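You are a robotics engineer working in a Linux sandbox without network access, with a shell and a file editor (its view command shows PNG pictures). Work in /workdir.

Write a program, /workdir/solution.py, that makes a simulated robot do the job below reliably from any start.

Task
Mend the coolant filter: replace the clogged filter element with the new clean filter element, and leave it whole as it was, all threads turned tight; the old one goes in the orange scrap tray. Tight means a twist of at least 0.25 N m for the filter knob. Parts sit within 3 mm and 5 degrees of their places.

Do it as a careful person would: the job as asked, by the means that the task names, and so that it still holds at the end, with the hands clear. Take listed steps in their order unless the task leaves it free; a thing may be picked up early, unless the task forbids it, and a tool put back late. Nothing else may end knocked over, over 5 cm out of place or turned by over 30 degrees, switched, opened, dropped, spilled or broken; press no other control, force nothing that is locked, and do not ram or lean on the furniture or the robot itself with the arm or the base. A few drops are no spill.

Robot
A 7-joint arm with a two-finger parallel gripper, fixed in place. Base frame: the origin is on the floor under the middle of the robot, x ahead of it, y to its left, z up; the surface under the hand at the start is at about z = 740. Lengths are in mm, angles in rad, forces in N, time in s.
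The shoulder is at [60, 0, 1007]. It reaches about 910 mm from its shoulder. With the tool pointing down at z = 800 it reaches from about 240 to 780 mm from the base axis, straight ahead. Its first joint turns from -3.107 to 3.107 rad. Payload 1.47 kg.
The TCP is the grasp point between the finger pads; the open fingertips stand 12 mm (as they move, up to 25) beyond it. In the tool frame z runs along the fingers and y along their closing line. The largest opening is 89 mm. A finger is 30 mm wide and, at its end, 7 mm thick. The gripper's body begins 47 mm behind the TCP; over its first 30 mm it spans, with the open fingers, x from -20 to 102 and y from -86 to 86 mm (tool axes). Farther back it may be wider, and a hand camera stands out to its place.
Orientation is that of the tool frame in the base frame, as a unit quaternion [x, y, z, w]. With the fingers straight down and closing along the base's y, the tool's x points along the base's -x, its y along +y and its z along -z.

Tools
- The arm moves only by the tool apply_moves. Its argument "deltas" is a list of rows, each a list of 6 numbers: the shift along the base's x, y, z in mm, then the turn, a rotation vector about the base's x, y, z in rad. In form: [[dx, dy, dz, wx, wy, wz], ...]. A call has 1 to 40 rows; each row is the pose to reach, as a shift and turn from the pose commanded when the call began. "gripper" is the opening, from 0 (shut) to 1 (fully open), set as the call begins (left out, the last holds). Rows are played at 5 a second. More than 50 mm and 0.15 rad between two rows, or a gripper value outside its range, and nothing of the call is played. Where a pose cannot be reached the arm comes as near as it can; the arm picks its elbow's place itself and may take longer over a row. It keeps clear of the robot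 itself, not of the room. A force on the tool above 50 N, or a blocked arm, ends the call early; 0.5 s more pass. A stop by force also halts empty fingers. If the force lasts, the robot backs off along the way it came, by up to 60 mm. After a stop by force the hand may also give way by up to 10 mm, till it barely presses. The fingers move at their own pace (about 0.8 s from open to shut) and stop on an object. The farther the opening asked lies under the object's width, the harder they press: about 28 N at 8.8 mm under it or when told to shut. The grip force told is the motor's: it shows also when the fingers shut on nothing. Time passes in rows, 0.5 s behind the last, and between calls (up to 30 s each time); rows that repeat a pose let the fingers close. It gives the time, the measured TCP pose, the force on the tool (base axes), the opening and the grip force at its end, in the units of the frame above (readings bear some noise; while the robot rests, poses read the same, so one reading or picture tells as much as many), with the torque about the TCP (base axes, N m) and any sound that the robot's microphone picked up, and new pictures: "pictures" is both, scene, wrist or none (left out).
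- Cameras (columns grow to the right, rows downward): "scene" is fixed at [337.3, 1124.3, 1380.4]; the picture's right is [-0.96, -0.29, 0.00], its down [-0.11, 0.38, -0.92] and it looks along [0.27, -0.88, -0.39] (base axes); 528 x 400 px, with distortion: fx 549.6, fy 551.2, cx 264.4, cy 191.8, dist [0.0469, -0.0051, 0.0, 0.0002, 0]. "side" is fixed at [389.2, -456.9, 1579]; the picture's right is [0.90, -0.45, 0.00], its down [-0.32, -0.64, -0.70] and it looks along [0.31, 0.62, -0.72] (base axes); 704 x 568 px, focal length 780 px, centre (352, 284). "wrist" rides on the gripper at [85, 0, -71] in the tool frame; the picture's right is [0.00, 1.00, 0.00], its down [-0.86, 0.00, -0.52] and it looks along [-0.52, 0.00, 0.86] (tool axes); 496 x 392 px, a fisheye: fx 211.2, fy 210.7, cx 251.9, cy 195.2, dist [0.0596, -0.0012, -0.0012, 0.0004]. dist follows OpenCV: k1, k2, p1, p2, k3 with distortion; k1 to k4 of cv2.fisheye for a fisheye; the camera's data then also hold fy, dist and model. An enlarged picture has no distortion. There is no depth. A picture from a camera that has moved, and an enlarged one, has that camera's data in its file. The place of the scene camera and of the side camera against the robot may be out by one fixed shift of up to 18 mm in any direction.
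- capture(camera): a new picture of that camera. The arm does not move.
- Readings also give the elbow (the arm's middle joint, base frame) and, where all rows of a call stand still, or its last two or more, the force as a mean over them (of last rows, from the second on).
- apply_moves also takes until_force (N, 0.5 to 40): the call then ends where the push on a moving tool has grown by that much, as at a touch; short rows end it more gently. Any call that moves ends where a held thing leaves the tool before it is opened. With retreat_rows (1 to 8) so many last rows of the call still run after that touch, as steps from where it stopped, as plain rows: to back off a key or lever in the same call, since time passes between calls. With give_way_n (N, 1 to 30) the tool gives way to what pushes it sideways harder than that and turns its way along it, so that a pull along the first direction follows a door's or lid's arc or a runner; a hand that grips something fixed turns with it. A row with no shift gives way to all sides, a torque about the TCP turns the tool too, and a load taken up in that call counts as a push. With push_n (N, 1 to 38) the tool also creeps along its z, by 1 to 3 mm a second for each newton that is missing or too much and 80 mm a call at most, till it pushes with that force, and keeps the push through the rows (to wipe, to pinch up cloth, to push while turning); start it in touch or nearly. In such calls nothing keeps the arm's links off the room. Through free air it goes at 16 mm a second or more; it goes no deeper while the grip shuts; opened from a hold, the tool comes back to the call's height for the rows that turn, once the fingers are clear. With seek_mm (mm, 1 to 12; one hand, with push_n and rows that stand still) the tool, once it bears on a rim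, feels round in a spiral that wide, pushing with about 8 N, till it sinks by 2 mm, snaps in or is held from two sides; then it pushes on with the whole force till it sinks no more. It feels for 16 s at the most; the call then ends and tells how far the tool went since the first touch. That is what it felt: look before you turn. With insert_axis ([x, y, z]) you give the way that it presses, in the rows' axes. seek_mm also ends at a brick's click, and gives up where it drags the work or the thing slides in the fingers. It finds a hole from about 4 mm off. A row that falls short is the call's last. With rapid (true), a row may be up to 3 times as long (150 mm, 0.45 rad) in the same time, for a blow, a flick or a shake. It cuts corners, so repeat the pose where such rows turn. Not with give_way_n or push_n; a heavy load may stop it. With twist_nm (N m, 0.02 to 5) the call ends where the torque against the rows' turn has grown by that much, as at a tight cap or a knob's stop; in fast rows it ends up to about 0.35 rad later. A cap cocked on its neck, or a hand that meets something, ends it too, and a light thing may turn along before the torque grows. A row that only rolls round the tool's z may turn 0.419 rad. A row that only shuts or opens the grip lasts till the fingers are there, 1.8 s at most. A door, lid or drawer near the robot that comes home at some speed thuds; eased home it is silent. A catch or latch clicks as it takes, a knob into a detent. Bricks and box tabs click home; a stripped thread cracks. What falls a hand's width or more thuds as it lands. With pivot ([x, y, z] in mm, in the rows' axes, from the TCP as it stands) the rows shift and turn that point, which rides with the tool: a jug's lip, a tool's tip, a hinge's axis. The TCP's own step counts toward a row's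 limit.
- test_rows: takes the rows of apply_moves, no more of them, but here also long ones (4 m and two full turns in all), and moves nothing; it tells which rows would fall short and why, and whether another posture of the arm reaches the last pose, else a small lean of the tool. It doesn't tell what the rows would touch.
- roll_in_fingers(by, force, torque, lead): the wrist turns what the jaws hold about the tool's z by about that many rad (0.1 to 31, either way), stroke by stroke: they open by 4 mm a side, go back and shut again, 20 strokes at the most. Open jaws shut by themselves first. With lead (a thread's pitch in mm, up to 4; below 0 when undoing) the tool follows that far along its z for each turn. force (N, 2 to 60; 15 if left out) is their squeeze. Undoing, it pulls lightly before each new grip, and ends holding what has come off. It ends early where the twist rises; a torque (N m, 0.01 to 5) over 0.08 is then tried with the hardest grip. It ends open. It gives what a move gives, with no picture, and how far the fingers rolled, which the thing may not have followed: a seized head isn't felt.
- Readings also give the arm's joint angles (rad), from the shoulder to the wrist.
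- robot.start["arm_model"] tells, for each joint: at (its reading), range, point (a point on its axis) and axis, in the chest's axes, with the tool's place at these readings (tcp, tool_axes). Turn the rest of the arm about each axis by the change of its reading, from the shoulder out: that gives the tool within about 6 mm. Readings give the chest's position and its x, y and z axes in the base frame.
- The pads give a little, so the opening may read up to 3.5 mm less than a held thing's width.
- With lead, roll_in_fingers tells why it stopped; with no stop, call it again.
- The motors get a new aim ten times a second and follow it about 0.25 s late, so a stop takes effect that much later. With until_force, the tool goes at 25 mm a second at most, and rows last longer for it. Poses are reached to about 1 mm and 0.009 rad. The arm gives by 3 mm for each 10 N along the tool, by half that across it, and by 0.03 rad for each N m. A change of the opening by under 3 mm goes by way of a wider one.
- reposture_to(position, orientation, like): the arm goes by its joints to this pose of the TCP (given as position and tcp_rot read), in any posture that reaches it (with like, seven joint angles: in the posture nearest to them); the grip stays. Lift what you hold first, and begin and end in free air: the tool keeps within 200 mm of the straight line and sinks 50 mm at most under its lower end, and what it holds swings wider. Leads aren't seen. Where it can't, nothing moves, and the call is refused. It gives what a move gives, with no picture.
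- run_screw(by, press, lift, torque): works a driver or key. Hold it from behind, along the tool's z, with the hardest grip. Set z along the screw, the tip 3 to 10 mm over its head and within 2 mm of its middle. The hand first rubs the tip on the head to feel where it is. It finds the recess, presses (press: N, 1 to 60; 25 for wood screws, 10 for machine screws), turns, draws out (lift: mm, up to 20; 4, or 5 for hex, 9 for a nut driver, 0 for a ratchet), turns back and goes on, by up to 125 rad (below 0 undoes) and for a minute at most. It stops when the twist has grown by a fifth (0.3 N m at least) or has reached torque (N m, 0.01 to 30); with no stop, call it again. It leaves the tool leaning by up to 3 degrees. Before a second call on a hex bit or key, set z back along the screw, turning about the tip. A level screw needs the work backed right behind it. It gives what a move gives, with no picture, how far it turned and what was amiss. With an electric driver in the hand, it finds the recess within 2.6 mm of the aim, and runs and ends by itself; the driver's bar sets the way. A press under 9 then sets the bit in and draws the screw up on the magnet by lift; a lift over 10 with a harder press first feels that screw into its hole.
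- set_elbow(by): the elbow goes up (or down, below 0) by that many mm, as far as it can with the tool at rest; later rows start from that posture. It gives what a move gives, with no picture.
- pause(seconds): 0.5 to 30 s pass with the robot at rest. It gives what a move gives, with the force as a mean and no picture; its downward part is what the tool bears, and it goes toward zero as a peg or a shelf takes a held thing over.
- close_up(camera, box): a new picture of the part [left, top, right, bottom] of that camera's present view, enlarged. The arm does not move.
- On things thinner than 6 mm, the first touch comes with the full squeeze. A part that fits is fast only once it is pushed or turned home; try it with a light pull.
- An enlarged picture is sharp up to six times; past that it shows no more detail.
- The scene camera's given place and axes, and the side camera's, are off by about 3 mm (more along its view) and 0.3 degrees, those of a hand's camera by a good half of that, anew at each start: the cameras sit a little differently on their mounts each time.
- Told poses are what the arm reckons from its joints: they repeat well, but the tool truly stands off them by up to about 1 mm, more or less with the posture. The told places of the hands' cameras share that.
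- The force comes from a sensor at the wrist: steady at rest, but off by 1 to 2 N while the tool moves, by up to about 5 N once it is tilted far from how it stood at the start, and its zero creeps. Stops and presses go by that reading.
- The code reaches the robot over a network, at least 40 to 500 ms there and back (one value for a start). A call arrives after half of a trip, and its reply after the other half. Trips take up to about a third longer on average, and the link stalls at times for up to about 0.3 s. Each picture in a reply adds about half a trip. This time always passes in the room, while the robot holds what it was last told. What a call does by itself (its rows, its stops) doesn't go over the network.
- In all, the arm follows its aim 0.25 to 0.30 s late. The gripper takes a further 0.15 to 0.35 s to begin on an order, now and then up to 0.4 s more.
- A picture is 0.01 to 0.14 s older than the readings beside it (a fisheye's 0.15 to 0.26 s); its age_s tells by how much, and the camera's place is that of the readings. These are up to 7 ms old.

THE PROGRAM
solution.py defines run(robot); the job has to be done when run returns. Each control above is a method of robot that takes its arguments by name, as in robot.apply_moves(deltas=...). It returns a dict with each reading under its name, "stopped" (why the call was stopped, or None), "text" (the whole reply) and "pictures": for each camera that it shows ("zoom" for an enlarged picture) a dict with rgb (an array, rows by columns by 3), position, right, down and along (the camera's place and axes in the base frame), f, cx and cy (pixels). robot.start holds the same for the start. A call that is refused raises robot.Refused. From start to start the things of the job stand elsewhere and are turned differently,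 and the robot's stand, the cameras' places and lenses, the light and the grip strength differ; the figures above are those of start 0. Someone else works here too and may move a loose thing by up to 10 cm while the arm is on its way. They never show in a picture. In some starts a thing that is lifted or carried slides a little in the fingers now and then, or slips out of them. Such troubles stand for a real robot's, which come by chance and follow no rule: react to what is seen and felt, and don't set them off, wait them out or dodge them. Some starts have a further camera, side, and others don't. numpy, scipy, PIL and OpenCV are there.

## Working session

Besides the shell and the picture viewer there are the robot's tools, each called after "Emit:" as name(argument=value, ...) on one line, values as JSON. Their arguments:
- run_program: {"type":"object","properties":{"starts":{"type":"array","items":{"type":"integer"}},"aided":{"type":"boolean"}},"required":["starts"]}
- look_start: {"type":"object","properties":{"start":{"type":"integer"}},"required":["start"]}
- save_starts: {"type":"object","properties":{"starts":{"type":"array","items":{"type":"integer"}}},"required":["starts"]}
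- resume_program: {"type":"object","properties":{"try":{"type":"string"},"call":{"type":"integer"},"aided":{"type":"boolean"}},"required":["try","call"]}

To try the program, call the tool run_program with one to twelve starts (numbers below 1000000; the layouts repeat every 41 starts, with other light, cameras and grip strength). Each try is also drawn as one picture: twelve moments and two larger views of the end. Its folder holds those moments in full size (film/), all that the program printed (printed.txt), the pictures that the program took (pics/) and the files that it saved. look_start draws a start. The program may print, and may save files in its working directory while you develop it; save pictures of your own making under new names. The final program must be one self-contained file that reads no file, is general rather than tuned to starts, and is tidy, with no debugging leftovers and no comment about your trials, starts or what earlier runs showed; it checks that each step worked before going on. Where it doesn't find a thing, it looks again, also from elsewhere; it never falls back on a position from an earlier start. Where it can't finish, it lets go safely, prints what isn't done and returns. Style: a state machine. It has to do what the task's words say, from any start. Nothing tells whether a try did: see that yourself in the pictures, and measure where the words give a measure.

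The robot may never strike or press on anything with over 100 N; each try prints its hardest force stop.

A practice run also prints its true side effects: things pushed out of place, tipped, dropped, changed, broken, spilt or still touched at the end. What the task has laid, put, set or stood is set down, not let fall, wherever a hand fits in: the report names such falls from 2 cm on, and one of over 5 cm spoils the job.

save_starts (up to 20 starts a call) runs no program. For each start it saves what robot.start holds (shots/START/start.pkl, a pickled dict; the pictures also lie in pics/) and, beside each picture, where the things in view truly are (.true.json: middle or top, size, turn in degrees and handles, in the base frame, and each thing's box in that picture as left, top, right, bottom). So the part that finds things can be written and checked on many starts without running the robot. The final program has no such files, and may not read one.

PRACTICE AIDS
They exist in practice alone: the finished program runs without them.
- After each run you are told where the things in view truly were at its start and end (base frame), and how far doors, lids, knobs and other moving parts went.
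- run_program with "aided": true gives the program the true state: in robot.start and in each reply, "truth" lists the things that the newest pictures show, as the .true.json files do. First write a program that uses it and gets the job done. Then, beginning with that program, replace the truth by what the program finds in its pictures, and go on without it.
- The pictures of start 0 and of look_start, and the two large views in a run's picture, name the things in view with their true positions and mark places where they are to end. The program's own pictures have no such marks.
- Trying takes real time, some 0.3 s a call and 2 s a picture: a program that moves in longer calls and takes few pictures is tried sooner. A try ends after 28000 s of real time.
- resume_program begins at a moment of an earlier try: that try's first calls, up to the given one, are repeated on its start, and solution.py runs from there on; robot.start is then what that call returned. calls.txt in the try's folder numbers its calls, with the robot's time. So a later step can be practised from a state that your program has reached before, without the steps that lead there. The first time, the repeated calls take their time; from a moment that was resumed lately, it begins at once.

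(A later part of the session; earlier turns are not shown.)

```bash
cd /workdir && cat src/c_vision.py src/d_arm.py
```

```text
# -------------------------------------------------------------------- vision

Fit = namedtuple("Fit", "pose support colour")


def finger_reach(width):
    """How far the fingertips stand beyond the TCP at this opening."""
    return np.interp(width, [0, 20, 37, 56, 70, 89], [25, 25, 24, 21.5, 18.5, 12])


class View:
    """A picture with its camera (axes: right, down, along) and the hand that shows in it."""

    def __init__(self, picture, camera, tool, width, bench_colour=None):
        self.rgb = np.asarray(picture["rgb"], np.float32)
        self.size = np.array(self.rgb.shape[1::-1])
        self.focal = np.array([picture["f"], picture.get("fy", picture["f"])])
        self.centre = np.array([picture["cx"], picture["cy"]]) - 0.5
        self.fisheye = picture["dist"] if picture.get("model") == "fisheye" else None
        self.camera, self.tool, self.width = camera, tool, width
        self.bench_colour = bench_colour

    def project(self, points):
        local = self.camera.local(points)
        if self.fisheye is None:
            return local[..., :2] / np.maximum(local[..., 2:], 1.0) * self.focal + self.centre
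        off_axis = np.arctan2(np.hypot(local[..., :1], local[..., 1:2]), local[..., 2:])
        bent = off_axis * np.polyval([*self.fisheye[::-1], 1.0], off_axis ** 2)
        return unit(local[..., :2]) * bent * self.focal + self.centre

    def scale_at(self, point):
        """Pixels to a millimetre."""
        return self.focal[0] / np.linalg.norm(point - self.camera.p)

    def shows(self, points):
        """Which points are in the picture and not behind the hand."""
        pixels = self.project(points)
        shown = ((pixels > 3) & (pixels < self.size - 4)).all(-1)
        shown &= unit(self.camera.local(points))[..., 2] > 0.45
        eye = self.tool.local(self.camera.p)
        ray = self.tool.local(points) - eye + 1e-9
        gap, tip = self.width / 2, finger_reach(self.width)
        boxes = [((-16, gap + 0.3, tip - 46), (16, gap + 9, tip + 1)),
                 ((-13, gap + 2, -60), (13, gap + 15, tip - 6)),
                 ((-18, gap + 1, -90), (18, 95, tip - 36)),
                 ((-30, 0, -150), (27, 60, -45))]
        for (low, high), side in product(boxes, ([1, 1, 1], [1, -1, 1])):
            a, b = (np.multiply(low, side) - eye) / ray, (np.multiply(high, side) - eye) / ray
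            enter, leave = np.minimum(a, b).max(-1), np.maximum(a, b).min(-1)
            shown &= ~((enter < leave) & (enter < 1) & (leave > 0))
        return shown

    def sample(self, image, pixels):
        index = np.clip(np.rint(pixels).astype(int), 0, self.size - 1)
        return image[index[..., 1], index[..., 0]]

    @cached_property
    def tones(self):
        """The picture, smoothed and with its dark parts spread out."""
        return np.log(cv2.GaussianBlur(self.rgb, (0, 0), 0.8) + 40.0)

    @cached_property
    def colours(self):
        """Warmth (red over blue) and lightness as logarithms; both are zero on the bench."""
        ratio = np.log((cv2.GaussianBlur(self.rgb, (0, 0), 1.0) + 4.0) / (self.bench_colour + 4.0))
        return ratio[..., 0] - ratio[..., 2], ratio.mean(-1)

    def edge_maps(self, slack):
        """For eight directions: how clearly an edge runs across it within slack pixels."""
        tones = cv2.GaussianBlur(self.tones, (0, 0), 0.8)
        dx, dy = (cv2.Sobel(tones, cv2.CV_32F, *order, scale=1 / 8) for order in ((1, 0), (0, 1)))
        xx, yy, xy = (dx * dx).sum(-1), (dy * dy).sum(-1), (dx * dy).sum(-1)
        direction = 0.5 * np.arctan2(2 * xy, xx - yy)
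        strength = np.sqrt(xx + yy)
        strength /= 0.012 + cv2.dilate(strength, np.ones((5, 5), np.uint8))
        window = cv2.getStructuringElement(cv2.MORPH_ELLIPSE, (2 * int(slack) + 1,) * 2)
        maps = [strength * np.cos(direction - k * np.pi / 8) ** 16 for k in range(8)]
        return np.array([cv2.GaussianBlur(cv2.dilate(m, window), (0, 0), 0.3 + slack / 2) for m in maps])

    def lines(self, shape, pose):
        """The shape's visible lines: own points, their pixels, and normals in the picture."""
        points, tangents = shape.lines(pose.local(self.camera.p))
        shown = self.shows(pose.apply(points))
        points, tangents = points[shown], tangents[shown]
        pixels = self.project(pose.apply(points))
        along = unit(self.project(pose.apply(points + 0.1 * tangents)) - pixels)
        return points, pixels, along[:, ::-1] * [1, -1]

    def match(self, shape, pose, reach):
        """Pair the shape's lines with edges up to reach pixels away.

        Gives own points, the edges' pixels, the normals, and how clear each edge is (0 to 1).
        """
        points, pixels, normals = self.lines(shape, pose)
        if not len(points):
            return points, pixels, normals, np.zeros(0)
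        across = np.arange(-int(2 * reach) - 3, int(2 * reach) + 4) / 2
        spots = (pixels[:, None, None] + across[:, None, None] * normals[:, None, None]
                 + np.arange(-2, 3)[:, None] * (normals[:, ::-1] * [1, -1])[:, None, None])
        strips = cv2.remap(self.tones, spots.reshape(len(points), -1, 2).astype(np.float32), None,
                           cv2.INTER_LINEAR, borderMode=cv2.BORDER_REPLICATE)
        strips = strips.reshape(*spots.shape[:3], 3).mean(2)
        slope = np.linalg.norm(strips[:, 2:] - strips[:, :-2], axis=-1)
        before, middle, after = slope[:, :-2], slope[:, 1:-1], slope[:, 2:]
        peak = np.where((middle >= before) & (middle > after), middle, 0.0)
        best = np.argmax(np.sqrt(peak) * np.exp(-0.5 * (across[2:-2] / reach) ** 2), 1)
        before, middle, after, peak = (a[np.arange(len(best)), best] for a in (before, middle, after, peak))
        fraction = np.clip((after - before) / (2 * (2 * middle - before - after) + 1e-9), -1, 1)
        offset = across[2:-2][best] + fraction / 2
        return points, pixels + offset[:, None] * normals, normals, ramp(peak, 0.008, 0.035)


def refine(views, shape, guess, slack, axes=np.eye(3)):
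    """Draw a pose onto the edges; slack is its freedom in shift and turn along the given axes."""
    change = np.zeros(6)
    pose = guess
    for reach in (6, 4, 3, 2, 2, 1.5):
        matrix = np.diag(1 / np.square(slack))
        pull = -matrix @ change
        for view in views:
            points, found, normals, clarity = view.match(shape, pose, reach)
            placed = pose.apply(points)
            pixels = view.project(placed)
            miss = ((found - pixels) * normals).sum(1)
            motions = [*axes.T, *(np.cross(axis, placed - pose.p) for axis in axes.T)]
            slopes = np.array([((view.project(placed + 1e-3 * m) - pixels) * normals).sum(1) / 1e-3
                               for m in motions])
            weight = 0.3 * clarity / (1 + (miss / (0.4 * reach)) ** 2)
            matrix = matrix + (slopes * weight) @ slopes.T
            pull = pull + slopes @ (weight * miss)
        change += np.linalg.solve(matrix, pull)
        pose = Pose(guess.p + axes @ change[:3], turn(axes @ change[3:]) @ guess.R)
    return pose


def colour_probes(view, shape, pose):
    """Visible points on the shape and just beside its outline, with weights that compare them."""
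    inside = pose.apply(shape.surface(pose.local(view.camera.p)))
    angles = np.arange(24) * np.pi / 12
    across = turn(swing(Z, unit(view.camera.p - pose.p)))
    outward = np.cos(angles)[:, None] * across[:, 0] + np.sin(angles)[:, None] * across[:, 1]
    vertices = pose.apply(shape.vertices[::2])
    outside = vertices[np.argmax(unit(vertices - view.camera.p) @ outward.T, 0)] + 3.5 * outward
    inside, outside = inside[view.shows(inside)], outside[view.shows(outside)]
    weights = [np.full(len(points), sign / max(len(points), 8)) for points, sign in ((inside, 1), (outside, -0.6))]
    return np.concatenate([inside, outside]), np.concatenate(weights)


def assess(view, part, pose):
    """How well the edges and the colours of a picture bear out a pose."""
    every = view.project(pose.apply(part.shape.lines(pose.local(view.camera.p))[0]))

    def lengths(pixels):
        return 1 / np.exp(-np.square(cdist(pixels, every) / (1.3 * view.scale_at(pose.p)))).sum(1)

    _, pixels, _ = view.lines(part.shape, pose)
    _, found, _, clarity = view.match(part.shape, pose, 3)
    support = (clarity * ramp(np.linalg.norm(found - pixels, axis=1), 1.8, 0.8)) @ lengths(pixels)
    support /= max(lengths(pixels).sum(), 0.7 * lengths(every).sum())
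    probes, weights = colour_probes(view, part.shape, pose)
    colours = (view.sample(channel, view.project(probes)) for channel in view.colours)
    return Fit(pose, support, part.looks(*colours) @ weights)


def search(view, part, guesses, offsets, step, slack, axes=np.eye(3), keep=5):
    """Try each guess at each offset (step mm apart), refine the best few, and give the best fit."""
    edges = view.edge_maps(max(1.5, 0.55 * step * view.scale_at(guesses[0].p)))
    likeness = part.looks(*view.colours)
    ranked = []
    for guess in guesses:
        points, _, normals = view.lines(part.shape, guess)
        if len(points) < 25:
            continue
        chosen = np.linspace(0, len(points) - 1, 70).astype(int)
        direction = np.rint(heading_of(normals[chosen].T) * 8 / np.pi).astype(int) % 8
        pixels = view.project(guess.apply(points[chosen]) + offsets[:, None])
        index = np.clip(np.rint(pixels).astype(int), 0, view.size - 1)
        probes, weights = colour_probes(view, part.shape, guess)
        score = edges[direction, index[..., 1], index[..., 0]].mean(1)
        score += 0.4 * view.sample(likeness, view.project(probes + offsets[:, None])) @ weights
        for _ in range(keep if len(guesses) < keep else 2):
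            best = np.argmax(score)
            ranked.append((score[best], guess.shifted(offsets[best])))
            score[np.linalg.norm(offsets - offsets[best], axis=1) < 1.8 * step] = -1.0
    ranked.sort(key=lambda entry: -entry[0])
    fits = [assess(view, part, refine([view], part.shape, pose, slack, axes)) for _, pose in ranked[:keep]]
    return max(fits, key=merit, default=Fit(guesses[0], 0.0, 0.0))


def merit(fit):
    return fit.support + 0.4 * fit.colour


def convincing(fit):
    return fit.support > 0.55 and merit(fit) > 0.75


def certain(fit):
    return fit.support > 0.68 and convincing(fit)


def foot_evidence(view, part, pose):
    """Above 0 where a picture bears out which end of a round part is its foot: the mouth there is the wider one."""
    if pose.local(view.camera.p)[2] > 0:
        return -foot_evidence(view, part, pose.upended())
    points, found, _, clarity = view.match(part.shape, pose, 2)
    clarity = clarity * ramp(np.linalg.norm(found - view.project(pose.apply(points)), axis=1), 2.0, 1.2)
    mouth = (points[:, 2] < 0) & (level_distance(points, 0 * Z) < part.shape.radius - 2)
    facing = unit(part.foot(pose) - view.camera.p) @ pose.axis
    weight = ramp(facing, 0.3, 0.6) * ramp(facing * view.scale_at(pose.p), 0.4, 1.5)
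    return weight * (clarity[mouth] - 0.4).sum() / Shape.SIDES


def recognise(view, part, spot):
    """Fit a part that shows near spot, whichever way it stands, lies or leans."""
    eye, shape = view.camera.p, part.shape

    def in_sight(floor, R):
        return Pose(eye + (spot - eye) * (floor + shape.depth(R) - eye[2]) / (spot[2] - eye[2]), R)

    guesses = [in_sight(part.seat, R) for R in shape.spins(6)]
    guesses += [in_sight(BENCH_Z, R) for R in shape.resting_attitudes()]
    fit = search(view, part, guesses, grid([30, 30, 0], 2.5), 2.5, [6, 6, 6, 0.1, 0.1, 0.3], keep=8)
    if not certain(fit):
        guesses = [in_sight(floor, R) for floor in (BENCH_Z + 5, SEAT_Z + 50) for R in shape.leaning_attitudes()]
        offsets = grid([21, 21, 0], 3.5) @ turn(swing(Z, eye - spot)).T
        fit = max(fit, search(view, part, guesses, offsets, 3.5, [30, 30, 30, 0.3, 0.3, 0.3], keep=10), key=merit)
    return fit


# ------------------------------------------------------------ the bench's map

CELL = 4.0
MAP_X, MAP_Y = np.meshgrid(np.arange(160.0, 1100.0, CELL), np.arange(-640.0, 760.0, CELL), indexing="ij")


def map_points(z):
    return np.stack([MAP_X, MAP_Y, np.full_like(MAP_X, z)], -1)


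def map_value(layer, points):
    row = np.clip(np.rint((points[..., 0] - MAP_X[0, 0]) / CELL).astype(int), 0, layer.shape[0] - 1)
    column = np.clip(np.rint((points[..., 1] - MAP_Y[0, 0]) / CELL).astype(int), 0, layer.shape[1] - 1)
    return layer[row, column]


def from_above(view, z, load=None):
    """A picture laid on the level z: its colours, and which cells show past the hand and its load."""
    points = map_points(z)
    pixels = view.project(points)
    shown = view.shows(points)
    if load is not None:
        cover = np.zeros(view.rgb.shape[:2], np.uint8)
        cv2.fillConvexPoly(cover, cv2.convexHull(np.rint(view.project(load)).astype(np.int32)), 1)
        shown &= view.sample(cv2.dilate(cover, np.ones((9, 9), np.uint8)), pixels) == 0
    return [view.sample(channel, pixels) for channel in view.colours], shown


def beyond_bench(view):
    """Cells that belong to something large which is not the bench: the leaflet, walls, the floor."""
    colours, shown = from_above(view, BENCH_Z)
    bench = ndimage.binary_opening(looks_like_bench(*colours) & shown, iterations=3)
    side = int(180 / CELL)
    other = np.pad(~bench, side, constant_values=True)
    return ndimage.maximum_filter(ndimage.minimum_filter(other, side), side)[side:-side, side:-side]


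def likely_spots(view, part, bench, count=6):
    """Places where a blob of the part's colour and size shows, the likeliest first."""
    z = BENCH_Z + part.shape.height / 2
    points, eye = map_points(z), view.camera.p
    colours, shown = from_above(view, z)
    unlikely = map_value(beyond_bench(view), eye + (points - eye) * (BENCH_Z - eye[2]) / (z - eye[2]))
    unlikely |= level_distance(points, 0 * Z) > 930
    weight, size = shown * np.where(unlikely, 0.3, 1.0), part.shape.radius / CELL

    def standing_out(layer, surround):
        inner, outer = (ndimage.gaussian_filter(layer * weight, spread * size) for spread in (0.6, 2))
        return np.maximum(inner - surround * outer, 0)

    blobs = standing_out(part.looks(*colours), 0.7) + standing_out(ndimage.grey_closing(looks_odd(*colours), 5), 1.8)
    peaks = (blobs == ndimage.maximum_filter(blobs, int(3 * size))) & (blobs > 0.1)
    spots, scores = points[peaks], blobs[peaks]
    if bench.head is not None:
        sight_lines = spots + np.arange(-15, 150, 5)[:, None, None] * unit(eye - spots)
        scores[bench.clearance(sight_lines).min(0) < 2] *= 0.4
    return spots[np.argsort(-scores)[:count]]


def fit_tray(view, load=None):
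    """The pose of the tray's floor, or None if too little of the tray shows."""
    layers = [from_above(view, z, load) for z in (TRAY_FLOOR_Z, TRAY_RIM_Z)]
    floor, rim = ((2 * looks_orange(*colours) - 1) * shown for colours, shown in layers)
    evidence = np.where(floor * rim == 0, floor + rim, np.minimum(floor, rim)).astype(np.float32)
    stencil = grid([100, 100, 0], CELL)
    side = round(np.sqrt(len(stencil)))
    best, tray = 0.35, None
    for yaw in np.radians(range(0, 180, 5)):
        inside = (np.abs((stencil @ turn(yaw * Z))[:, :2]) < TRAY_SIZE / 2).all(1).reshape(side, side)
        score = cv2.filter2D(evidence, -1, (inside / inside.sum()).astype(np.float32))
        if score.max() > best:
            cell = np.unravel_index(score.argmax(), score.shape)
            best, tray = score.max(), Pose([MAP_X[cell], MAP_Y[cell], TRAY_FLOOR_Z], turn(yaw * Z))
    return tray


def port_heading(view, stud):
    """The heading of the line through the two red port caps of the filter's head."""
    points = map_points(BENCH_Z + 20)
    points = points[level_distance(points, stud) < 80]
    red, green, _ = view.sample(view.rgb, view.project(points)).T
    return np.angle(np.exp(2j * heading_of((points - stud).T))[red > 1.9 * green + 10].sum()) / 2


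def box_distance(points, half_sizes):
    outside = np.abs(points) - half_sizes
    return np.linalg.norm(np.maximum(outside, 0), axis=-1) + np.minimum(outside.max(-1), 0)


def cylinder_distance(points, radius, half_height):
    return box_distance(np.stack([level_distance(points, 0 * Z), points[..., 2]], -1), [radius, half_height])


class Bench:
    """What stands where."""

    def __init__(self, parts):
        self.parts = parts
        self.head = None        # on the bench under the stud, with x along the ports
        self.tray = None
        self.margin = None      # map of the distance to the leaflet and to the bench's edges
        self.taken = []         # places that turned out not to be free

    def outline(self, view):
        beyond = beyond_bench(view)
        self.margin = CELL * (ndimage.distance_transform_edt(~beyond) - ndimage.distance_transform_edt(beyond))

    def clearance(self, points, ignore=None):
        """The distance from points to the nearest thing that stands on the bench."""
        local = self.head.local(points)
        leaflet = map_value(self.margin, points) + 0.45 * local[..., 2]
        distances = [box_distance(local, [76, 50, 9]), box_distance(local, [46, 41, 42]),
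                     box_distance(local, [70, 11, 32]), cylinder_distance(local, 7, STUD_TIP_Z - BENCH_Z),
                     np.where(points[..., 0] > self.head.p[0] + 60, leaflet, np.inf)]
        if self.tray is not None:
            wall = np.abs(box_distance(self.tray.local(points)[..., :2], TRAY_SIZE / 2 - 2))
            distances.append(box_distance(np.stack([wall, local[..., 2]], -1), [3, TRAY_RIM_Z - BENCH_Z]))
        for part in self.parts:
            if part is not ignore and part.pose is not None:
                distances.append(cylinder_distance(part.pose.local(points), part.shape.radius, part.shape.height / 2))
        return np.min(distances, 0)

    def free_places(self, part, near, count=12):
        """Roomy places on the bare bench, those close to near first."""
        points = map_points(BENCH_Z + 20)[::5, ::5].reshape(-1, 3)
        radius = level_distance(points, 0 * Z)
        points = points[(radius > 440) & (radius < 710) & (map_value(self.margin, points) > 90)]
        room = self.clearance(points, part)
        if self.tray is not None:
            room = np.minimum(room, box_distance(self.tray.local(points)[:, :2], TRAY_SIZE / 2))
        for place in self.taken:
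            room = np.minimum(room, level_distance(points, place) - 20)
        cost = level_distance(points, near) + 8 * np.maximum(85 - room, 0)
        return points[np.argsort(cost)[:count]]

    def on_stud(self, part, within=8.0, lean=0.25):
        return (part.pose is not None and level_distance(part.pose.p, self.head.p) < within
                and angle_between(part.pose.axis, Z) < lean)

    def seated(self, part):
        return self.on_stud(part, 2.8, np.radians(4)) and -4 < part.foot(part.pose)[2] - part.seat < 2.5

    def in_tray(self, part):
        return (part.pose is not None and part.lowest(part.pose) < TRAY_FLOOR_Z + 5
                and (np.abs(self.tray.local(part.pose.p)[:2]) < TRAY_SIZE / 2 - 15).all())

# ------------------------------------------------------------ arm and camera

FULL_OPENING = 89.0


def tool_axes(yaw, tilt=0.0):
    """Tool axes with a level closing line; tilt swings the fingers toward yaw, and the camera up."""
    return pointing_down(yaw) @ turn(tilt * Y)


def hand_balls(width):
    """Balls (x, y, z, radius in the tool frame) that cover the hand and its camera."""
    gap, tip = width / 2, finger_reach(width)
    half = [(x, gap + 4, tip - 4, 4.5) for x in (-11, 0, 11)]
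    half += [(x, gap + 7, tip - back, 7.5) for x in (-8, 8) for back in (14, 28, 42)]
    half += [(0, gap + 16, tip - 58, 16), (0, gap + 28, -72, 16), (0, 25, -72, 27), (0, 15, -110, 36)]
    middle = [(0, 0, -72, 27), (0, 0, -160, 52), (0, 0, -225, 55), (-47, 0, -100, 26),
              (60, 0, -100, 14), (91, 0, -80, 21)]
    return np.concatenate([half, np.multiply(half, [1, -1, 1, 1]), middle])


class Arm:
    """Moves the tool to poses in the base frame, and keeps track of the commanded one."""

    def __init__(self, robot):
        self.robot = robot
        model = robot.start["arm_model"]
        shoulder, elbow, wrist = np.array(model["point"])[[0, 3, 4]]
        self.shoulder = shoulder + robot.start["chest position"]
        self.stretch = np.linalg.norm(elbow - shoulder) + np.linalg.norm(wrist - elbow)
        self.wrist_in_tool = np.array(model["tool_axes"]) @ (wrist - model["tcp"])
        self.take_over(robot.start)

    @property
    def width(self):
        return self.reading["width"]

    @property
    def measured(self):
        return Pose(self.reading["position"], Rotation.from_quat(self.reading["tcp_rot"]).as_matrix())

    def take_over(self, reading):
        """Go on from a reading after the robot has moved by itself."""
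        self.reading = reading
        self.pose = self.measured
        self.rests = 1

    def azimuth(self, point):
        return heading_of(point - self.shoulder)

    def wrist(self, pose):
        inward = turn(swing(-Z, pose.axis)) @ unit(at_height(self.shoulder - pose.p, 0))
        return pose.p + self.wrist_in_tool[2] * pose.axis + np.hypot(*self.wrist_in_tool[:2]) * inward

    def reaches(self, pose):
        return 0.38 < np.linalg.norm(self.wrist(pose) - self.shoulder) / self.stretch < 0.99

    def lean_and_roll(self, pose, near=0.0):
        """A pose's lean from straight down, and about where it puts the last joint."""
        lean = swing(-Z, pose.axis)
        roll = self.azimuth(pose.p) - heading_of(turn(-lean) @ pose.R[:, 0])
        return lean, near + wrap(roll - near)

    def path(self, target, speed):
        """Rows along a straight line, eased at both ends, that keep the last joint within its range."""
        lean0, roll0 = self.lean_and_roll(self.pose, self.reading["joint angles"][6])
        lean1, roll1 = self.lean_and_roll(target)
        yaw0, yaw1 = self.azimuth(self.pose.p) - roll0, self.azimuth(target.p) - roll1
        shift = target.p - self.pose.p
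        rows = max(np.linalg.norm(shift) / (speed / 5), np.hypot(yaw1 - yaw0, np.linalg.norm(lean1 - lean0)) / 0.125)
        steps = [0.35, 0.65, *[1.0] * int(rows - 1), 0.65, 0.35] if rows > 1 else [1.0]
        return [Pose(self.pose.p + s * shift,
                     turn(lean0 + s * (lean1 - lean0)) @ pointing_down(yaw0 + s * (yaw1 - yaw0)))
                for s in np.cumsum(steps) / np.sum(steps)]

    def play(self, poses, **options):
        """Play poses as rows, in as many calls as they need; False if they were cut short."""
        while poses:
            turns = [turn_vector(pose.R @ self.pose.R.T) for pose in poses[:40]]
            count = next((k for k, w in enumerate(turns) if np.linalg.norm(w) > 2.9), len(turns))
            played, poses = poses[:count], poses[count:]
            rows = [np.r_[pose.p - self.pose.p, w].tolist() for pose, w in zip(played, turns)]
            self.reading = self.robot.apply_moves(deltas=rows, **options)
            if self.reading["stopped"] and "until_force" in options:
                way = unit(played[-1].p - self.pose.p)
                nearest = min(played, key=lambda pose: np.linalg.norm(pose.p - self.measured.p))
                self.pose = nearest.shifted(way * (way @ (self.measured.p - nearest.p)))
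            elif self.reading["stopped"] or "push_n" in options:
                self.take_over(self.reading)
            else:
                self.pose = played[-1]
            if self.reading["stopped"]:
                return False
        return True

    def move(self, target, speed=200.0, width=None):
        """Move through free air."""
        options = {} if width is None else {"gripper": min(width / FULL_OPENING, 1.0)}
        if not self.play(self.path(target, speed) + [target], **options):
            raise Setback(f"a move was stopped: {self.reading['stopped']}")
        shift, twist = self.measured.p - target.p, turn_vector(self.measured.R @ target.R.T)
        if np.linalg.norm(shift) > 5 or np.linalg.norm(twist) > 0.06:
            self.take_over(self.reading)
            raise Setback("the arm fell short of a pose")
        self.rests += 1
        trust = max(1 / self.rests, 0.15)
        self.pose = Pose(target.p + trust * shift, turn(trust * twist) @ target.R)

    def feel(self, target, speed, force):
        """Move until the tool meets something; True if it did."""
        return not self.play(self.path(target, speed) + [target], until_force=force)

    def wound_up(self):
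        """Whether the shoulder has turned away from the tool, which costs reach and accuracy."""
        return abs(self.reading["joint angles"][0] - self.azimuth(self.wrist(self.pose))) > 0.7

    def unwind(self):
        """Turn the shoulder toward the tool, which points down in free air."""
        roll = self.lean_and_roll(self.pose)[1]
        like = [float(self.azimuth(self.pose.p)), 0.2, 0.0, self.reading["joint angles"][3], 0.0, 1.3, float(roll)]
        self.take_over(self.robot.reposture_to(position=self.pose.p.tolist(), like=like,
                                               orientation=Rotation.from_matrix(self.pose.R).as_quat().tolist()))

    def grip(self, width):
        self.play([self.pose] * 2, gripper=float(np.clip(width / FULL_OPENING, 0, 1)))

    def roll(self, by, torque):
        """Turn a threaded part stroke by stroke; gives the reason why it stopped."""
        self.take_over(self.robot.roll_in_fingers(by=by, force=20, torque=torque,
                                                  lead=float(np.sign(by)) * THREAD_PITCH))
        return self.reading["stopped"] or ""


class HandCamera:
    """Takes pictures, and places them with the camera's true seat on the hand."""

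    def __init__(self, robot, arm):
        self.robot, self.arm = robot, arm
        self.lens = robot.start["pictures"]["wrist"]
        tool = Pose(robot.start["position"], np.transpose(robot.start["arm_model"]["tool_axes"]))
        self.mount = tool.inverse() @ self.told_pose(self.lens)
        self.mount_error = np.zeros(3)
        self.bench_colour = None

    @staticmethod
    def told_pose(picture):
        return Pose(picture["position"], np.transpose([picture["right"], picture["down"], picture["along"]]))

    def view(self, picture, tool=None):
        if tool is None:
            told = self.told_pose(picture) @ self.mount.inverse()
            aim = self.arm.pose
            tool = Pose((told.p + aim.p) / 2, turn(turn_vector(told.R @ aim.R.T) / 2) @ aim.R)
        return View(picture, tool @ self.mount.shifted(self.mount_error), tool, self.arm.width, self.bench_colour)

    def wide(self):
        view = self.view(self.robot.capture(camera="wrist")["pictures"]["wrist"])
        if self.bench_colour is None:
            below = at_height(view.camera.p, BENCH_Z) + grid([120, 350, 0], 10)
            self.bench_colour = np.median(view.sample(view.rgb, view.project(below[view.shows(below)])), 0)
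            view.bench_colour = self.bench_colour
        return view

    def close_up(self, point, radius):
        """An enlarged picture of a ball round point."""
        whole = self.view(self.lens, self.arm.pose)
        half = np.clip(radius * whole.scale_at(point), 36, 110)
        middle = np.clip(whole.project(point), half, whole.size - half)
        box = np.rint(np.r_[middle - half, middle + half]).astype(int).tolist()
        return self.view(self.robot.close_up(camera="wrist", box=box)["pictures"]["zoom"])

    def looking_down_from(self, eye):
        """The tool pose that puts the camera at eye, looking straight down."""
        R = tool_axes(self.arm.azimuth(eye), angle_between(self.mount.axis, Z))
        return Pose(eye - R @ self.mount.p, R)
```

```bash
cd /workdir && cat src/e_hand.py
```

```text
# ------------------------------------------------------------------ handling

LOOKOUTS = np.array([(490, 40, 1250), (620, -170, 1160), (620, 260, 1160), (380, -200, 1200), (380, 300, 1200)], float)
STAND_OFF = 60.0                    # the tool looks at a part from this far behind its grasp
USUAL_ROLL = -np.pi / 2             # of the last joint, wherever there is room for it
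TILT_RANGE = np.radians([-46, 61])  # of the tool, low over the bench


def lean_of(grip):
    """The tilt of the tool at which a part that is held like this stands upright."""
    return np.arctan2(grip.axis[0], -grip.axis[2])


class Hand:
    """Finds, takes, carries and sets down parts."""

    def __init__(self, arm, camera, bench):
        self.arm, self.camera, self.bench = arm, camera, bench
        self.held = None
        self.grip = None        # pose of the held part in the tool frame
        self.grip_seen = False  # whether the last picture bore that out

    # ---- moving

    def load(self, tool):
        return None if self.held is None else (tool @ self.grip).apply(self.held.shape.vertices)

    def notice_slip(self):
        """The part that has left the fingers, if one has."""
        if self.held is None or self.arm.width > 2 * self.held.shape.radius - 8:
            return None
        part, self.held = self.held, None
        return part

    def check_load(self):
        part = self.notice_slip()
        if part is not None:
            raise Setback(f"the {part.name} slipped out of the fingers")

    def overhead(self, tool):
        """The pose above tool at which the hand and its load pass over everything."""
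        balls = hand_balls(FULL_OPENING / 2)
        rise = STUD_TIP_Z + 30 - (tool.apply(balls[:, :3])[:, 2] - balls[:, 3]).min()
        if self.held is not None:
            rise = max(rise, STUD_TIP_Z + 13 - self.load(tool)[:, 2].min())
        return tool.shifted(Z * max(rise, 0.0))

    def move(self, target, width=None):
        self.arm.move(target, 200.0 if self.held is None else 130.0, width)
        self.check_load()

    def feel(self, target, speed, force):
        """Move until something is met twice at the same place; True if so."""
        last = None
        for _ in range(8):
            met = self.arm.feel(target, speed, force)
            self.check_load()
            if not met:
                return False
            if last is not None and np.linalg.norm(self.arm.pose.p - last) < 1.0:
                break
            last = self.arm.pose.p
        return True

    def travel(self, target, width=None):
        """Go to target, over the top of things unless it is close by."""
        arm, here = self.arm, self.arm.pose
        if level_distance(here.p, target.p) > 12 or np.linalg.norm(turn_vector(here.R @ target.R.T)) > 0.35:
            if self.overhead(here).p[2] > here.p[2] + 2:
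                self.move(self.overhead(here))
            far_out = level_distance(arm.wrist(target), arm.shoulder) > 380
            if not (far_out and arm.wound_up()):
                self.move(self.overhead(target), width)
            if far_out and arm.wound_up():
                turning_place = at_height(560 * unit(at_height(target.p, 0)), STUD_TIP_Z + 190)
                self.move(Pose(turning_place, turn(swing(target.axis, -Z)) @ target.R), width)
                arm.unwind()
                self.move(self.overhead(target))
        self.move(target, width)

    def withdraw(self):
        """Open the empty fingers, and raise the hand gently above everything."""
        if self.arm.width < 60:
            self.arm.grip(self.arm.width + 30)
        self.feel(self.overhead(self.arm.pose), 25, 15)

    def over_stud(self, z, roll=USUAL_ROLL):
        stud = self.bench.head.p
        return Pose(at_height(stud, z), tool_axes(self.arm.azimuth(stud) - roll))

    # ---- planning

    @staticmethod
    def opening_for(part):
        return 2 * part.shape.radius + 22

    def awkwardness(self, tool, part):
        """The cost of working at a pose: high where the hand has little room, endless out of reach."""
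        balls = hand_balls(self.opening_for(part))
        behind = tool.shifted(-STAND_OFF * tool.axis)
        roll = self.arm.lean_and_roll(tool)[1]
        centres = tool.apply(balls[:, :3])
        bulky = balls[:, 3] > 10
        if (abs(roll) > 2.6 or (centres[:, 2] - balls[:, 3])[bulky].min() < BENCH_Z + 5
                or not all(self.arm.reaches(pose) for pose in (tool, behind, self.overhead(behind).shifted(20 * Z)))):
            return np.inf
        centres, radii = np.vstack([centres, self.arm.wrist(tool)]), np.r_[balls[:, 3], 60]
        way = np.array([0 * Z, (behind.p - tool.p) / 2, behind.p - tool.p, behind.p - tool.p + 40 * Z, 30 * Z])
        room = (self.bench.clearance(centres + way[:, None], part) - radii).min()
        return 0.02 * max(15 - room, 0) + 0.5 * max(4 - room, 0) + 0.03 * abs(roll - USUAL_ROLL)

    def grasp(self, part, R):
        """The tool pose with axes R that takes the part between the pads."""
        pose, shape = part.pose, part.shape
        along = shape.height / 2 - part.grip_depth - 10
        if not shape.lobed:
            along *= -R[:, 2] @ pose.axis
        tool = Pose(pose.p + along * pose.axis - 10 * R[:, 2], R)
        corners = tool.apply(np.array([(x, 0, finger_reach(2 * shape.radius - 4)) for x in (-15, 15)]))
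        return tool.shifted(Z * max(max(part.lowest(pose), BENCH_Z) + 2.5 - corners[:, 2].min(), 0))

    def plan_grasp(self, part, any_way_up=False):
        """The tool axes for taking a part; they leave it as near to upright in the hand as there is room for."""
        pose = part.pose
        if self.bench.on_stud(part):
            return self.over_stud(0).R
        if abs(pose.axis[2]) > np.cos(0.2):
            yaws = heading_of(pose.R[:, 0]) + np.radians(range(0, 360, 36 if part.shape.lobed else 15))
        else:
            yaws = heading_of(pose.axis) + np.array([0, np.pi])

        def cost(choice):
            tool = self.grasp(part, tool_axes(*choice))
            lean = 0.0 if any_way_up else lean_of(tool.inverse() @ pose)
            failures = sum(np.linalg.norm(failed.p - tool.p) < 20 and np.linalg.norm(failed.R - tool.R) < 0.3
                           for failed in part.failed_grasps)
            return (lean ** 2 + 0.7 * choice[1] ** 2 + 0.2 * (choice[1] != 0) + 0.5 * failures ** 2
                    + self.awkwardness(tool, part))

        best = min(product(yaws, np.radians([0, 10, 20, 30, 40, 47, 54, -10, -20, -30, -40])), key=cost)
        if np.isinf(cost(best)):
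            part.give_up_on(pose)
            raise Setback(f"the {part.name} is out of reach")
        return tool_axes(*best)

    def placing(self, R, place, floor):
        """The tool pose near axes R that rests the held part on floor, squarely on an end or on its side."""
        axis = R @ self.grip.axis
        square = Z * np.sign(axis[2]) if abs(axis[2]) > 0.7 else unit(at_height(axis, 0))
        return self.held.resting(place, floor, turn(swing(axis, square)) @ R @ self.grip.R) @ self.grip.inverse()

    def plan_placing(self, places, floor, any_way_up=False):
        """The tool axes and the place for setting the held part down.

        It is stood upright if this grip allows; else it is laid with its foot away from the robot,
        so that the next grip can stand it up.
        """
        lean = lean_of(self.grip)
        lying = not (any_way_up or TILT_RANGE[0] < lean < TILT_RANGE[1])
        tilt = wrap(lean, np.pi / 2) if any_way_up else lean - lying * np.sign(lean) * np.pi / 2

        def cost(choice):
            rank, yaw = choice
            tool = self.placing(tool_axes(yaw, tilt), places[rank], floor)
            askew = wrap(heading_of(-(tool @ self.grip).axis) - self.arm.azimuth(tool.p))
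            return 0.005 * rank + lying * askew ** 2 + self.awkwardness(tool, self.held)

        best = min(product(range(len(places)), np.radians(range(0, 360, 20))), key=cost)
        if np.isinf(cost(best)):
            raise Setback(f"no way to set the {self.held.name} down")
        return tool_axes(best[1], tilt), places[best[0]]

    # ---- looking

    def look_out(self, eye):
        """A wide picture from high above the bench."""
        self.travel(self.camera.looking_down_from(eye), None if self.held else FULL_OPENING)
        view = self.camera.wide()
        self.bench.tray = fit_tray(view, self.load(view.tool)) or self.bench.tray
        return view

    def sightings(self, part):
        """Go from lookout to lookout, and look closely at every blob that may be the part."""
        twins = [other for other in self.bench.parts if other.shape is part.shape and other is not part]
        for eye in LOOKOUTS:
            for spot in likely_spots(self.look_out(eye), part, self.bench):
                view = self.camera.close_up(spot, 85)
                fit = recognise(view, part, spot)
                if convincing(fit) and fit.colour > max([0.2] + [assess(view, t, fit.pose).colour for t in twins]):
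                    yield fit

    def find(self, part):
        """Search the bench for a part; a doubtful sighting counts only if there is no better one."""
        part.pose, part.foot_belief = None, 0.0
        doubtful = []
        for fit in self.sightings(part):
            if certain(fit):
                part.pose = fit.pose
                return
            if all(level_distance(failed.p, fit.pose.p) > 30 for failed in part.failed_grasps):
                doubtful.append(fit)
        if not doubtful:
            raise Lost(f"the {part.name} is nowhere to be seen")
        part.pose = max(doubtful, key=merit).pose

    def find_tray(self):
        for eye in LOOKOUTS:
            self.look_out(eye)
            if self.bench.tray is not None:
                return
        raise Lost("the scrap tray is nowhere to be seen")

    @staticmethod
    def right_way_round(view, part, pose):
        """The pose, turned end for end if the pictures since the part was found speak for that."""
        if part.ends_alike:
            part.foot_belief = min(part.foot_belief + foot_evidence(view, part, pose), 0.7)
            if part.foot_belief < -0.08:
                part.foot_belief *= -1
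                return pose.upended()
        return pose

    def look_at(self, part):
        """Measure a part near its last known pose; False if it doesn't show there."""
        pose, shape = part.pose, part.shape
        view = self.camera.close_up(pose.p, shape.height / 2 + 35)
        fit = search(view, part, [Pose(pose.p, pose.R @ spin) for spin in shape.spins()], grid([10, 10, 6], 2), 2,
                     [5, 5, 5, 0.05, 0.05, 0.3])
        if convincing(fit):
            part.pose = self.right_way_round(view, part, fit.pose)
        return convincing(fit)

    def locate(self, part, any_way_up=False):
        """Bring the open hand behind the part and measure it; gives the tool axes for taking it."""
        for _ in range(5):
            if part.pose is None:
                self.find(part)
            expected, R = part.pose, self.plan_grasp(part, any_way_up)
            self.travel(self.grasp(part, R).shifted(-STAND_OFF * R[:, 2]), self.opening_for(part))
            if not self.look_at(part):
                part.give_up_on(self.grasp(part, R))
            elif np.linalg.norm(part.pose.p - expected.p) < 12 and angle_between(part.pose.axis, expected.axis) < 0.12:
                return R
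        raise Setback(f"the {part.name} is not where it seemed to be")

    def look_in_hand(self):
        """Measure how the held part sits between the pads, where it may have slid and tipped."""
        part, grip = self.held, self.grip
        view = self.camera.close_up((self.arm.pose @ grip).p, part.shape.height / 2 + 28)
        tool = view.tool
        fits = []
        for span, tips, spins in ((6, [0, -0.05, 0.05], 8), (20, np.arange(-0.9, 0.91, 0.06), 4)):
            guesses = [tool @ Pose(grip.p * [1, 0, 1], turn(tip * Y) @ grip.R @ spin)
                       for tip in tips for spin in part.shape.spins(spins)]
            offsets = grid([span, 1.5 * part.shape.lobed, span], 1.5) @ tool.R.T
            fits.append(search(view, part, guesses, offsets, 1.5, [5, 2, 5, 0.03, 0.1, 0.2], tool.R))
            if certain(fits[-1]):
                break
        best = max(fits, key=merit)
        self.grip_seen = convincing(best)
        if self.grip_seen:
            self.grip = tool.inverse() @ self.right_way_round(view, part, best.pose)

    # ---- taking and setting down

    def close_on(self, part):
        self.arm.grip(2 * part.shape.radius - 14)
        if abs(self.arm.width - 2 * part.shape.radius + 1) > 5:
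            part.give_up_on(self.arm.pose)
            raise Setback(f"the fingers missed the {part.name}")
        self.held, self.grip = part, self.arm.pose.inverse() @ part.pose
        part.pose, part.failed_grasps = None, []

    def take(self, part, R):
        """Grip a part that has just been located, and lift it clear."""
        aim = self.grasp(part, R)
        self.move(aim.shifted((15 - STAND_OFF) * aim.axis))
        blocked = self.feel(aim, 25, 6)
        if blocked:
            self.move(self.arm.pose.shifted(-5 * aim.axis))
        seen = self.look_at(part)
        miss = np.linalg.norm(self.grasp(part, R).p - self.arm.pose.p)
        if miss > (0.6 * part.shape.radius * seen if blocked else 6):
            part.give_up_on(aim)
            self.move(aim.shifted(-STAND_OFF * aim.axis))
            raise Setback(f"the {part.name} is not between the fingers")
        if miss > 1 and not blocked:
            self.move(self.grasp(part, R))
        self.close_on(part)
        self.lift()

    def lift(self):
        """Raise the held part, gently for as long as it may catch on something."""
        here, top = self.arm.pose, self.overhead(self.arm.pose)
        at_filter = level_distance((here @ self.grip).p, self.bench.head.p) < 50
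        if self.feel(top if at_filter else here.shifted(10 * Z), 25, 18):
            name = self.held.name
            self.let_go()
            raise Setback(f"the {name} is caught")
        if not at_filter:
            self.move(top)
        self.look_in_hand()

    def release(self):
        """Open the fingers, draw back, and see how the part stands."""
        part, self.held = self.held, None
        part.pose = self.arm.pose @ self.grip
        self.arm.grip(self.opening_for(part))
        self.arm.move(self.arm.pose.shifted(-STAND_OFF * self.arm.pose.axis), 80.0)
        if not self.look_at(part):
            part.pose = None

    def let_go(self):
        """Rest the held part on whatever is under it, and release it."""
        self.feel(self.arm.pose.at_height(BENCH_Z), 20, 6)
        self.release()

    def lower(self, R, place, floor):
        """Lower the held part from above place until it bears on floor, and let go."""
        self.move(self.placing(R, place, floor).shifted(40 * Z))
        self.look_in_hand()
        down = self.placing(R, place, floor)
        met = self.feel(down.shifted(5 * Z), 25, 5) or self.feel(down.shifted(-12 * Z), 8, 3)
        if not met or self.arm.pose.p[2] > down.p[2] + 3:
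            self.look_in_hand()
            if not met or self.grip_seen and self.held.lowest(self.arm.pose @ self.grip) > floor + 4.5:
                self.bench.taken.append(place)
                raise Setback(f"the {self.held.name} did not come to rest where it should")
        self.release()

    def set_aside(self, near):
        """Set the held part down on a free place of the bench."""
        for _ in range(4):
            R, place = self.plan_placing(self.bench.free_places(self.held, near), BENCH_Z)
            self.travel(self.overhead(self.placing(R, place, BENCH_Z)))
            view = self.camera.wide()
            colours, shown = from_above(view, BENCH_Z, self.load(view.tool))
            patch = shown & (level_distance(map_points(0), place) < self.held.shape.radius + 20)
            bare = (np.abs(colours[0]) < 0.3) & (colours[1] > -1.1)
            if (patch & ~bare).sum() * CELL ** 2 < 400:
                return self.lower(R, place, BENCH_Z)
            self.bench.taken.append(place)
            self.look_in_hand()
        raise Setback("no free place on the bench")

    def set_in_tray(self):
        for _ in range(5):
            if self.bench.tray is None:
                self.find_tray()
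            R, place = self.plan_placing([self.bench.tray.p], TRAY_FLOOR_Z, any_way_up=True)
            down = self.placing(R, place, TRAY_FLOOR_Z)
            for stop in (self.overhead(down), down.shifted(45 * Z)):
                self.travel(stop)
                view = self.camera.wide()
                self.bench.tray = fit_tray(view, self.load(view.tool))
                if self.bench.tray is None or level_distance(self.bench.tray.p, place) > 14:
                    break
            else:
                return self.lower(R, place, TRAY_FLOOR_Z)
        raise Setback("the scrap tray is not where it seemed to be")

    def holds_squarely(self):
        """Whether the held part sits well enough in the fingers to go on the stud."""
        top = self.grip.p + self.grip.axis * self.held.shape.height / 2
        sunk = top[2] + self.held.grip_depth
        return self.grip_seen and angle_between(self.grip.axis, -Z) < 0.21 and abs(top[0]) < 8 and -6 < sunk < 12

    def on_axis(self, foot_z, roll=USUAL_ROLL):
        """The tool pose that holds the part upright on the stud's axis."""
        return self.placing(self.over_stud(0, roll).R, self.bench.head.p, foot_z)

    def thread_on(self, narrows, roll=USUAL_ROLL):
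        """Lower the held part over the stud, slowly at the heights of its foot where the way narrows.

        The last of these is where it has to come to bear.
        """
        self.travel(self.overhead(self.on_axis(STUD_TIP_Z + 13, roll)))
        self.look_in_hand()
        if not self.holds_squarely():
            raise Setback(f"the {self.held.name} has shifted in the fingers")
        self.move(self.on_axis(STUD_TIP_Z + 7, roll))
        nudges = [0 * Z, 0 * Z] + [1.2 * turn(k * np.pi / 3 * Z) @ X for k in (0, 3, 1, 4, 2, 5)]
        for attempt, nudge in enumerate(nudges):
            if attempt:
                self.feel(self.arm.pose.shifted(4 * Z), 15, 18)
                self.feel(self.on_axis(self.foot_height(), roll).shifted(nudge), 10, 12)
            stages = [(z + above, speed) for z in narrows for above, speed in ((4, 25), (-4, 8))]
            stages[-1] = (narrows[-1] - 8, 6)
            met = any(self.feel(self.on_axis(z, roll).shifted(nudge), speed, 5)
                      for z, speed in stages if z < self.foot_height() - 1)
            self.look_in_hand()
            if met and self.foot_height() < narrows[-1] + 1.3 + 0.3 * attempt:
                return
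        raise Setback(f"the {self.held.name} does not go down over the stud")

    def foot_height(self):
        return self.held.foot(self.arm.pose @ self.grip)[2]

    # ---- turning

    def turned(self, angle, rows):
        """Poses that turn the held part clockwise about the upright through its foot."""
        foot = self.held.foot(self.arm.pose @ self.grip)
        return [Pose(foot, turn(-Z * angle * (k + 1) / rows)) @ self.arm.pose.shifted(-foot) for k in range(rows)]

    def tug(self):
        """Pull lightly at the held part; True if it stays where it is."""
        height = self.arm.measured.p[2]
        resisted = self.arm.feel(self.arm.pose.shifted(16 * Z), 6, 12)
        self.check_load()
        return resisted and self.arm.measured.p[2] < height + 3
```

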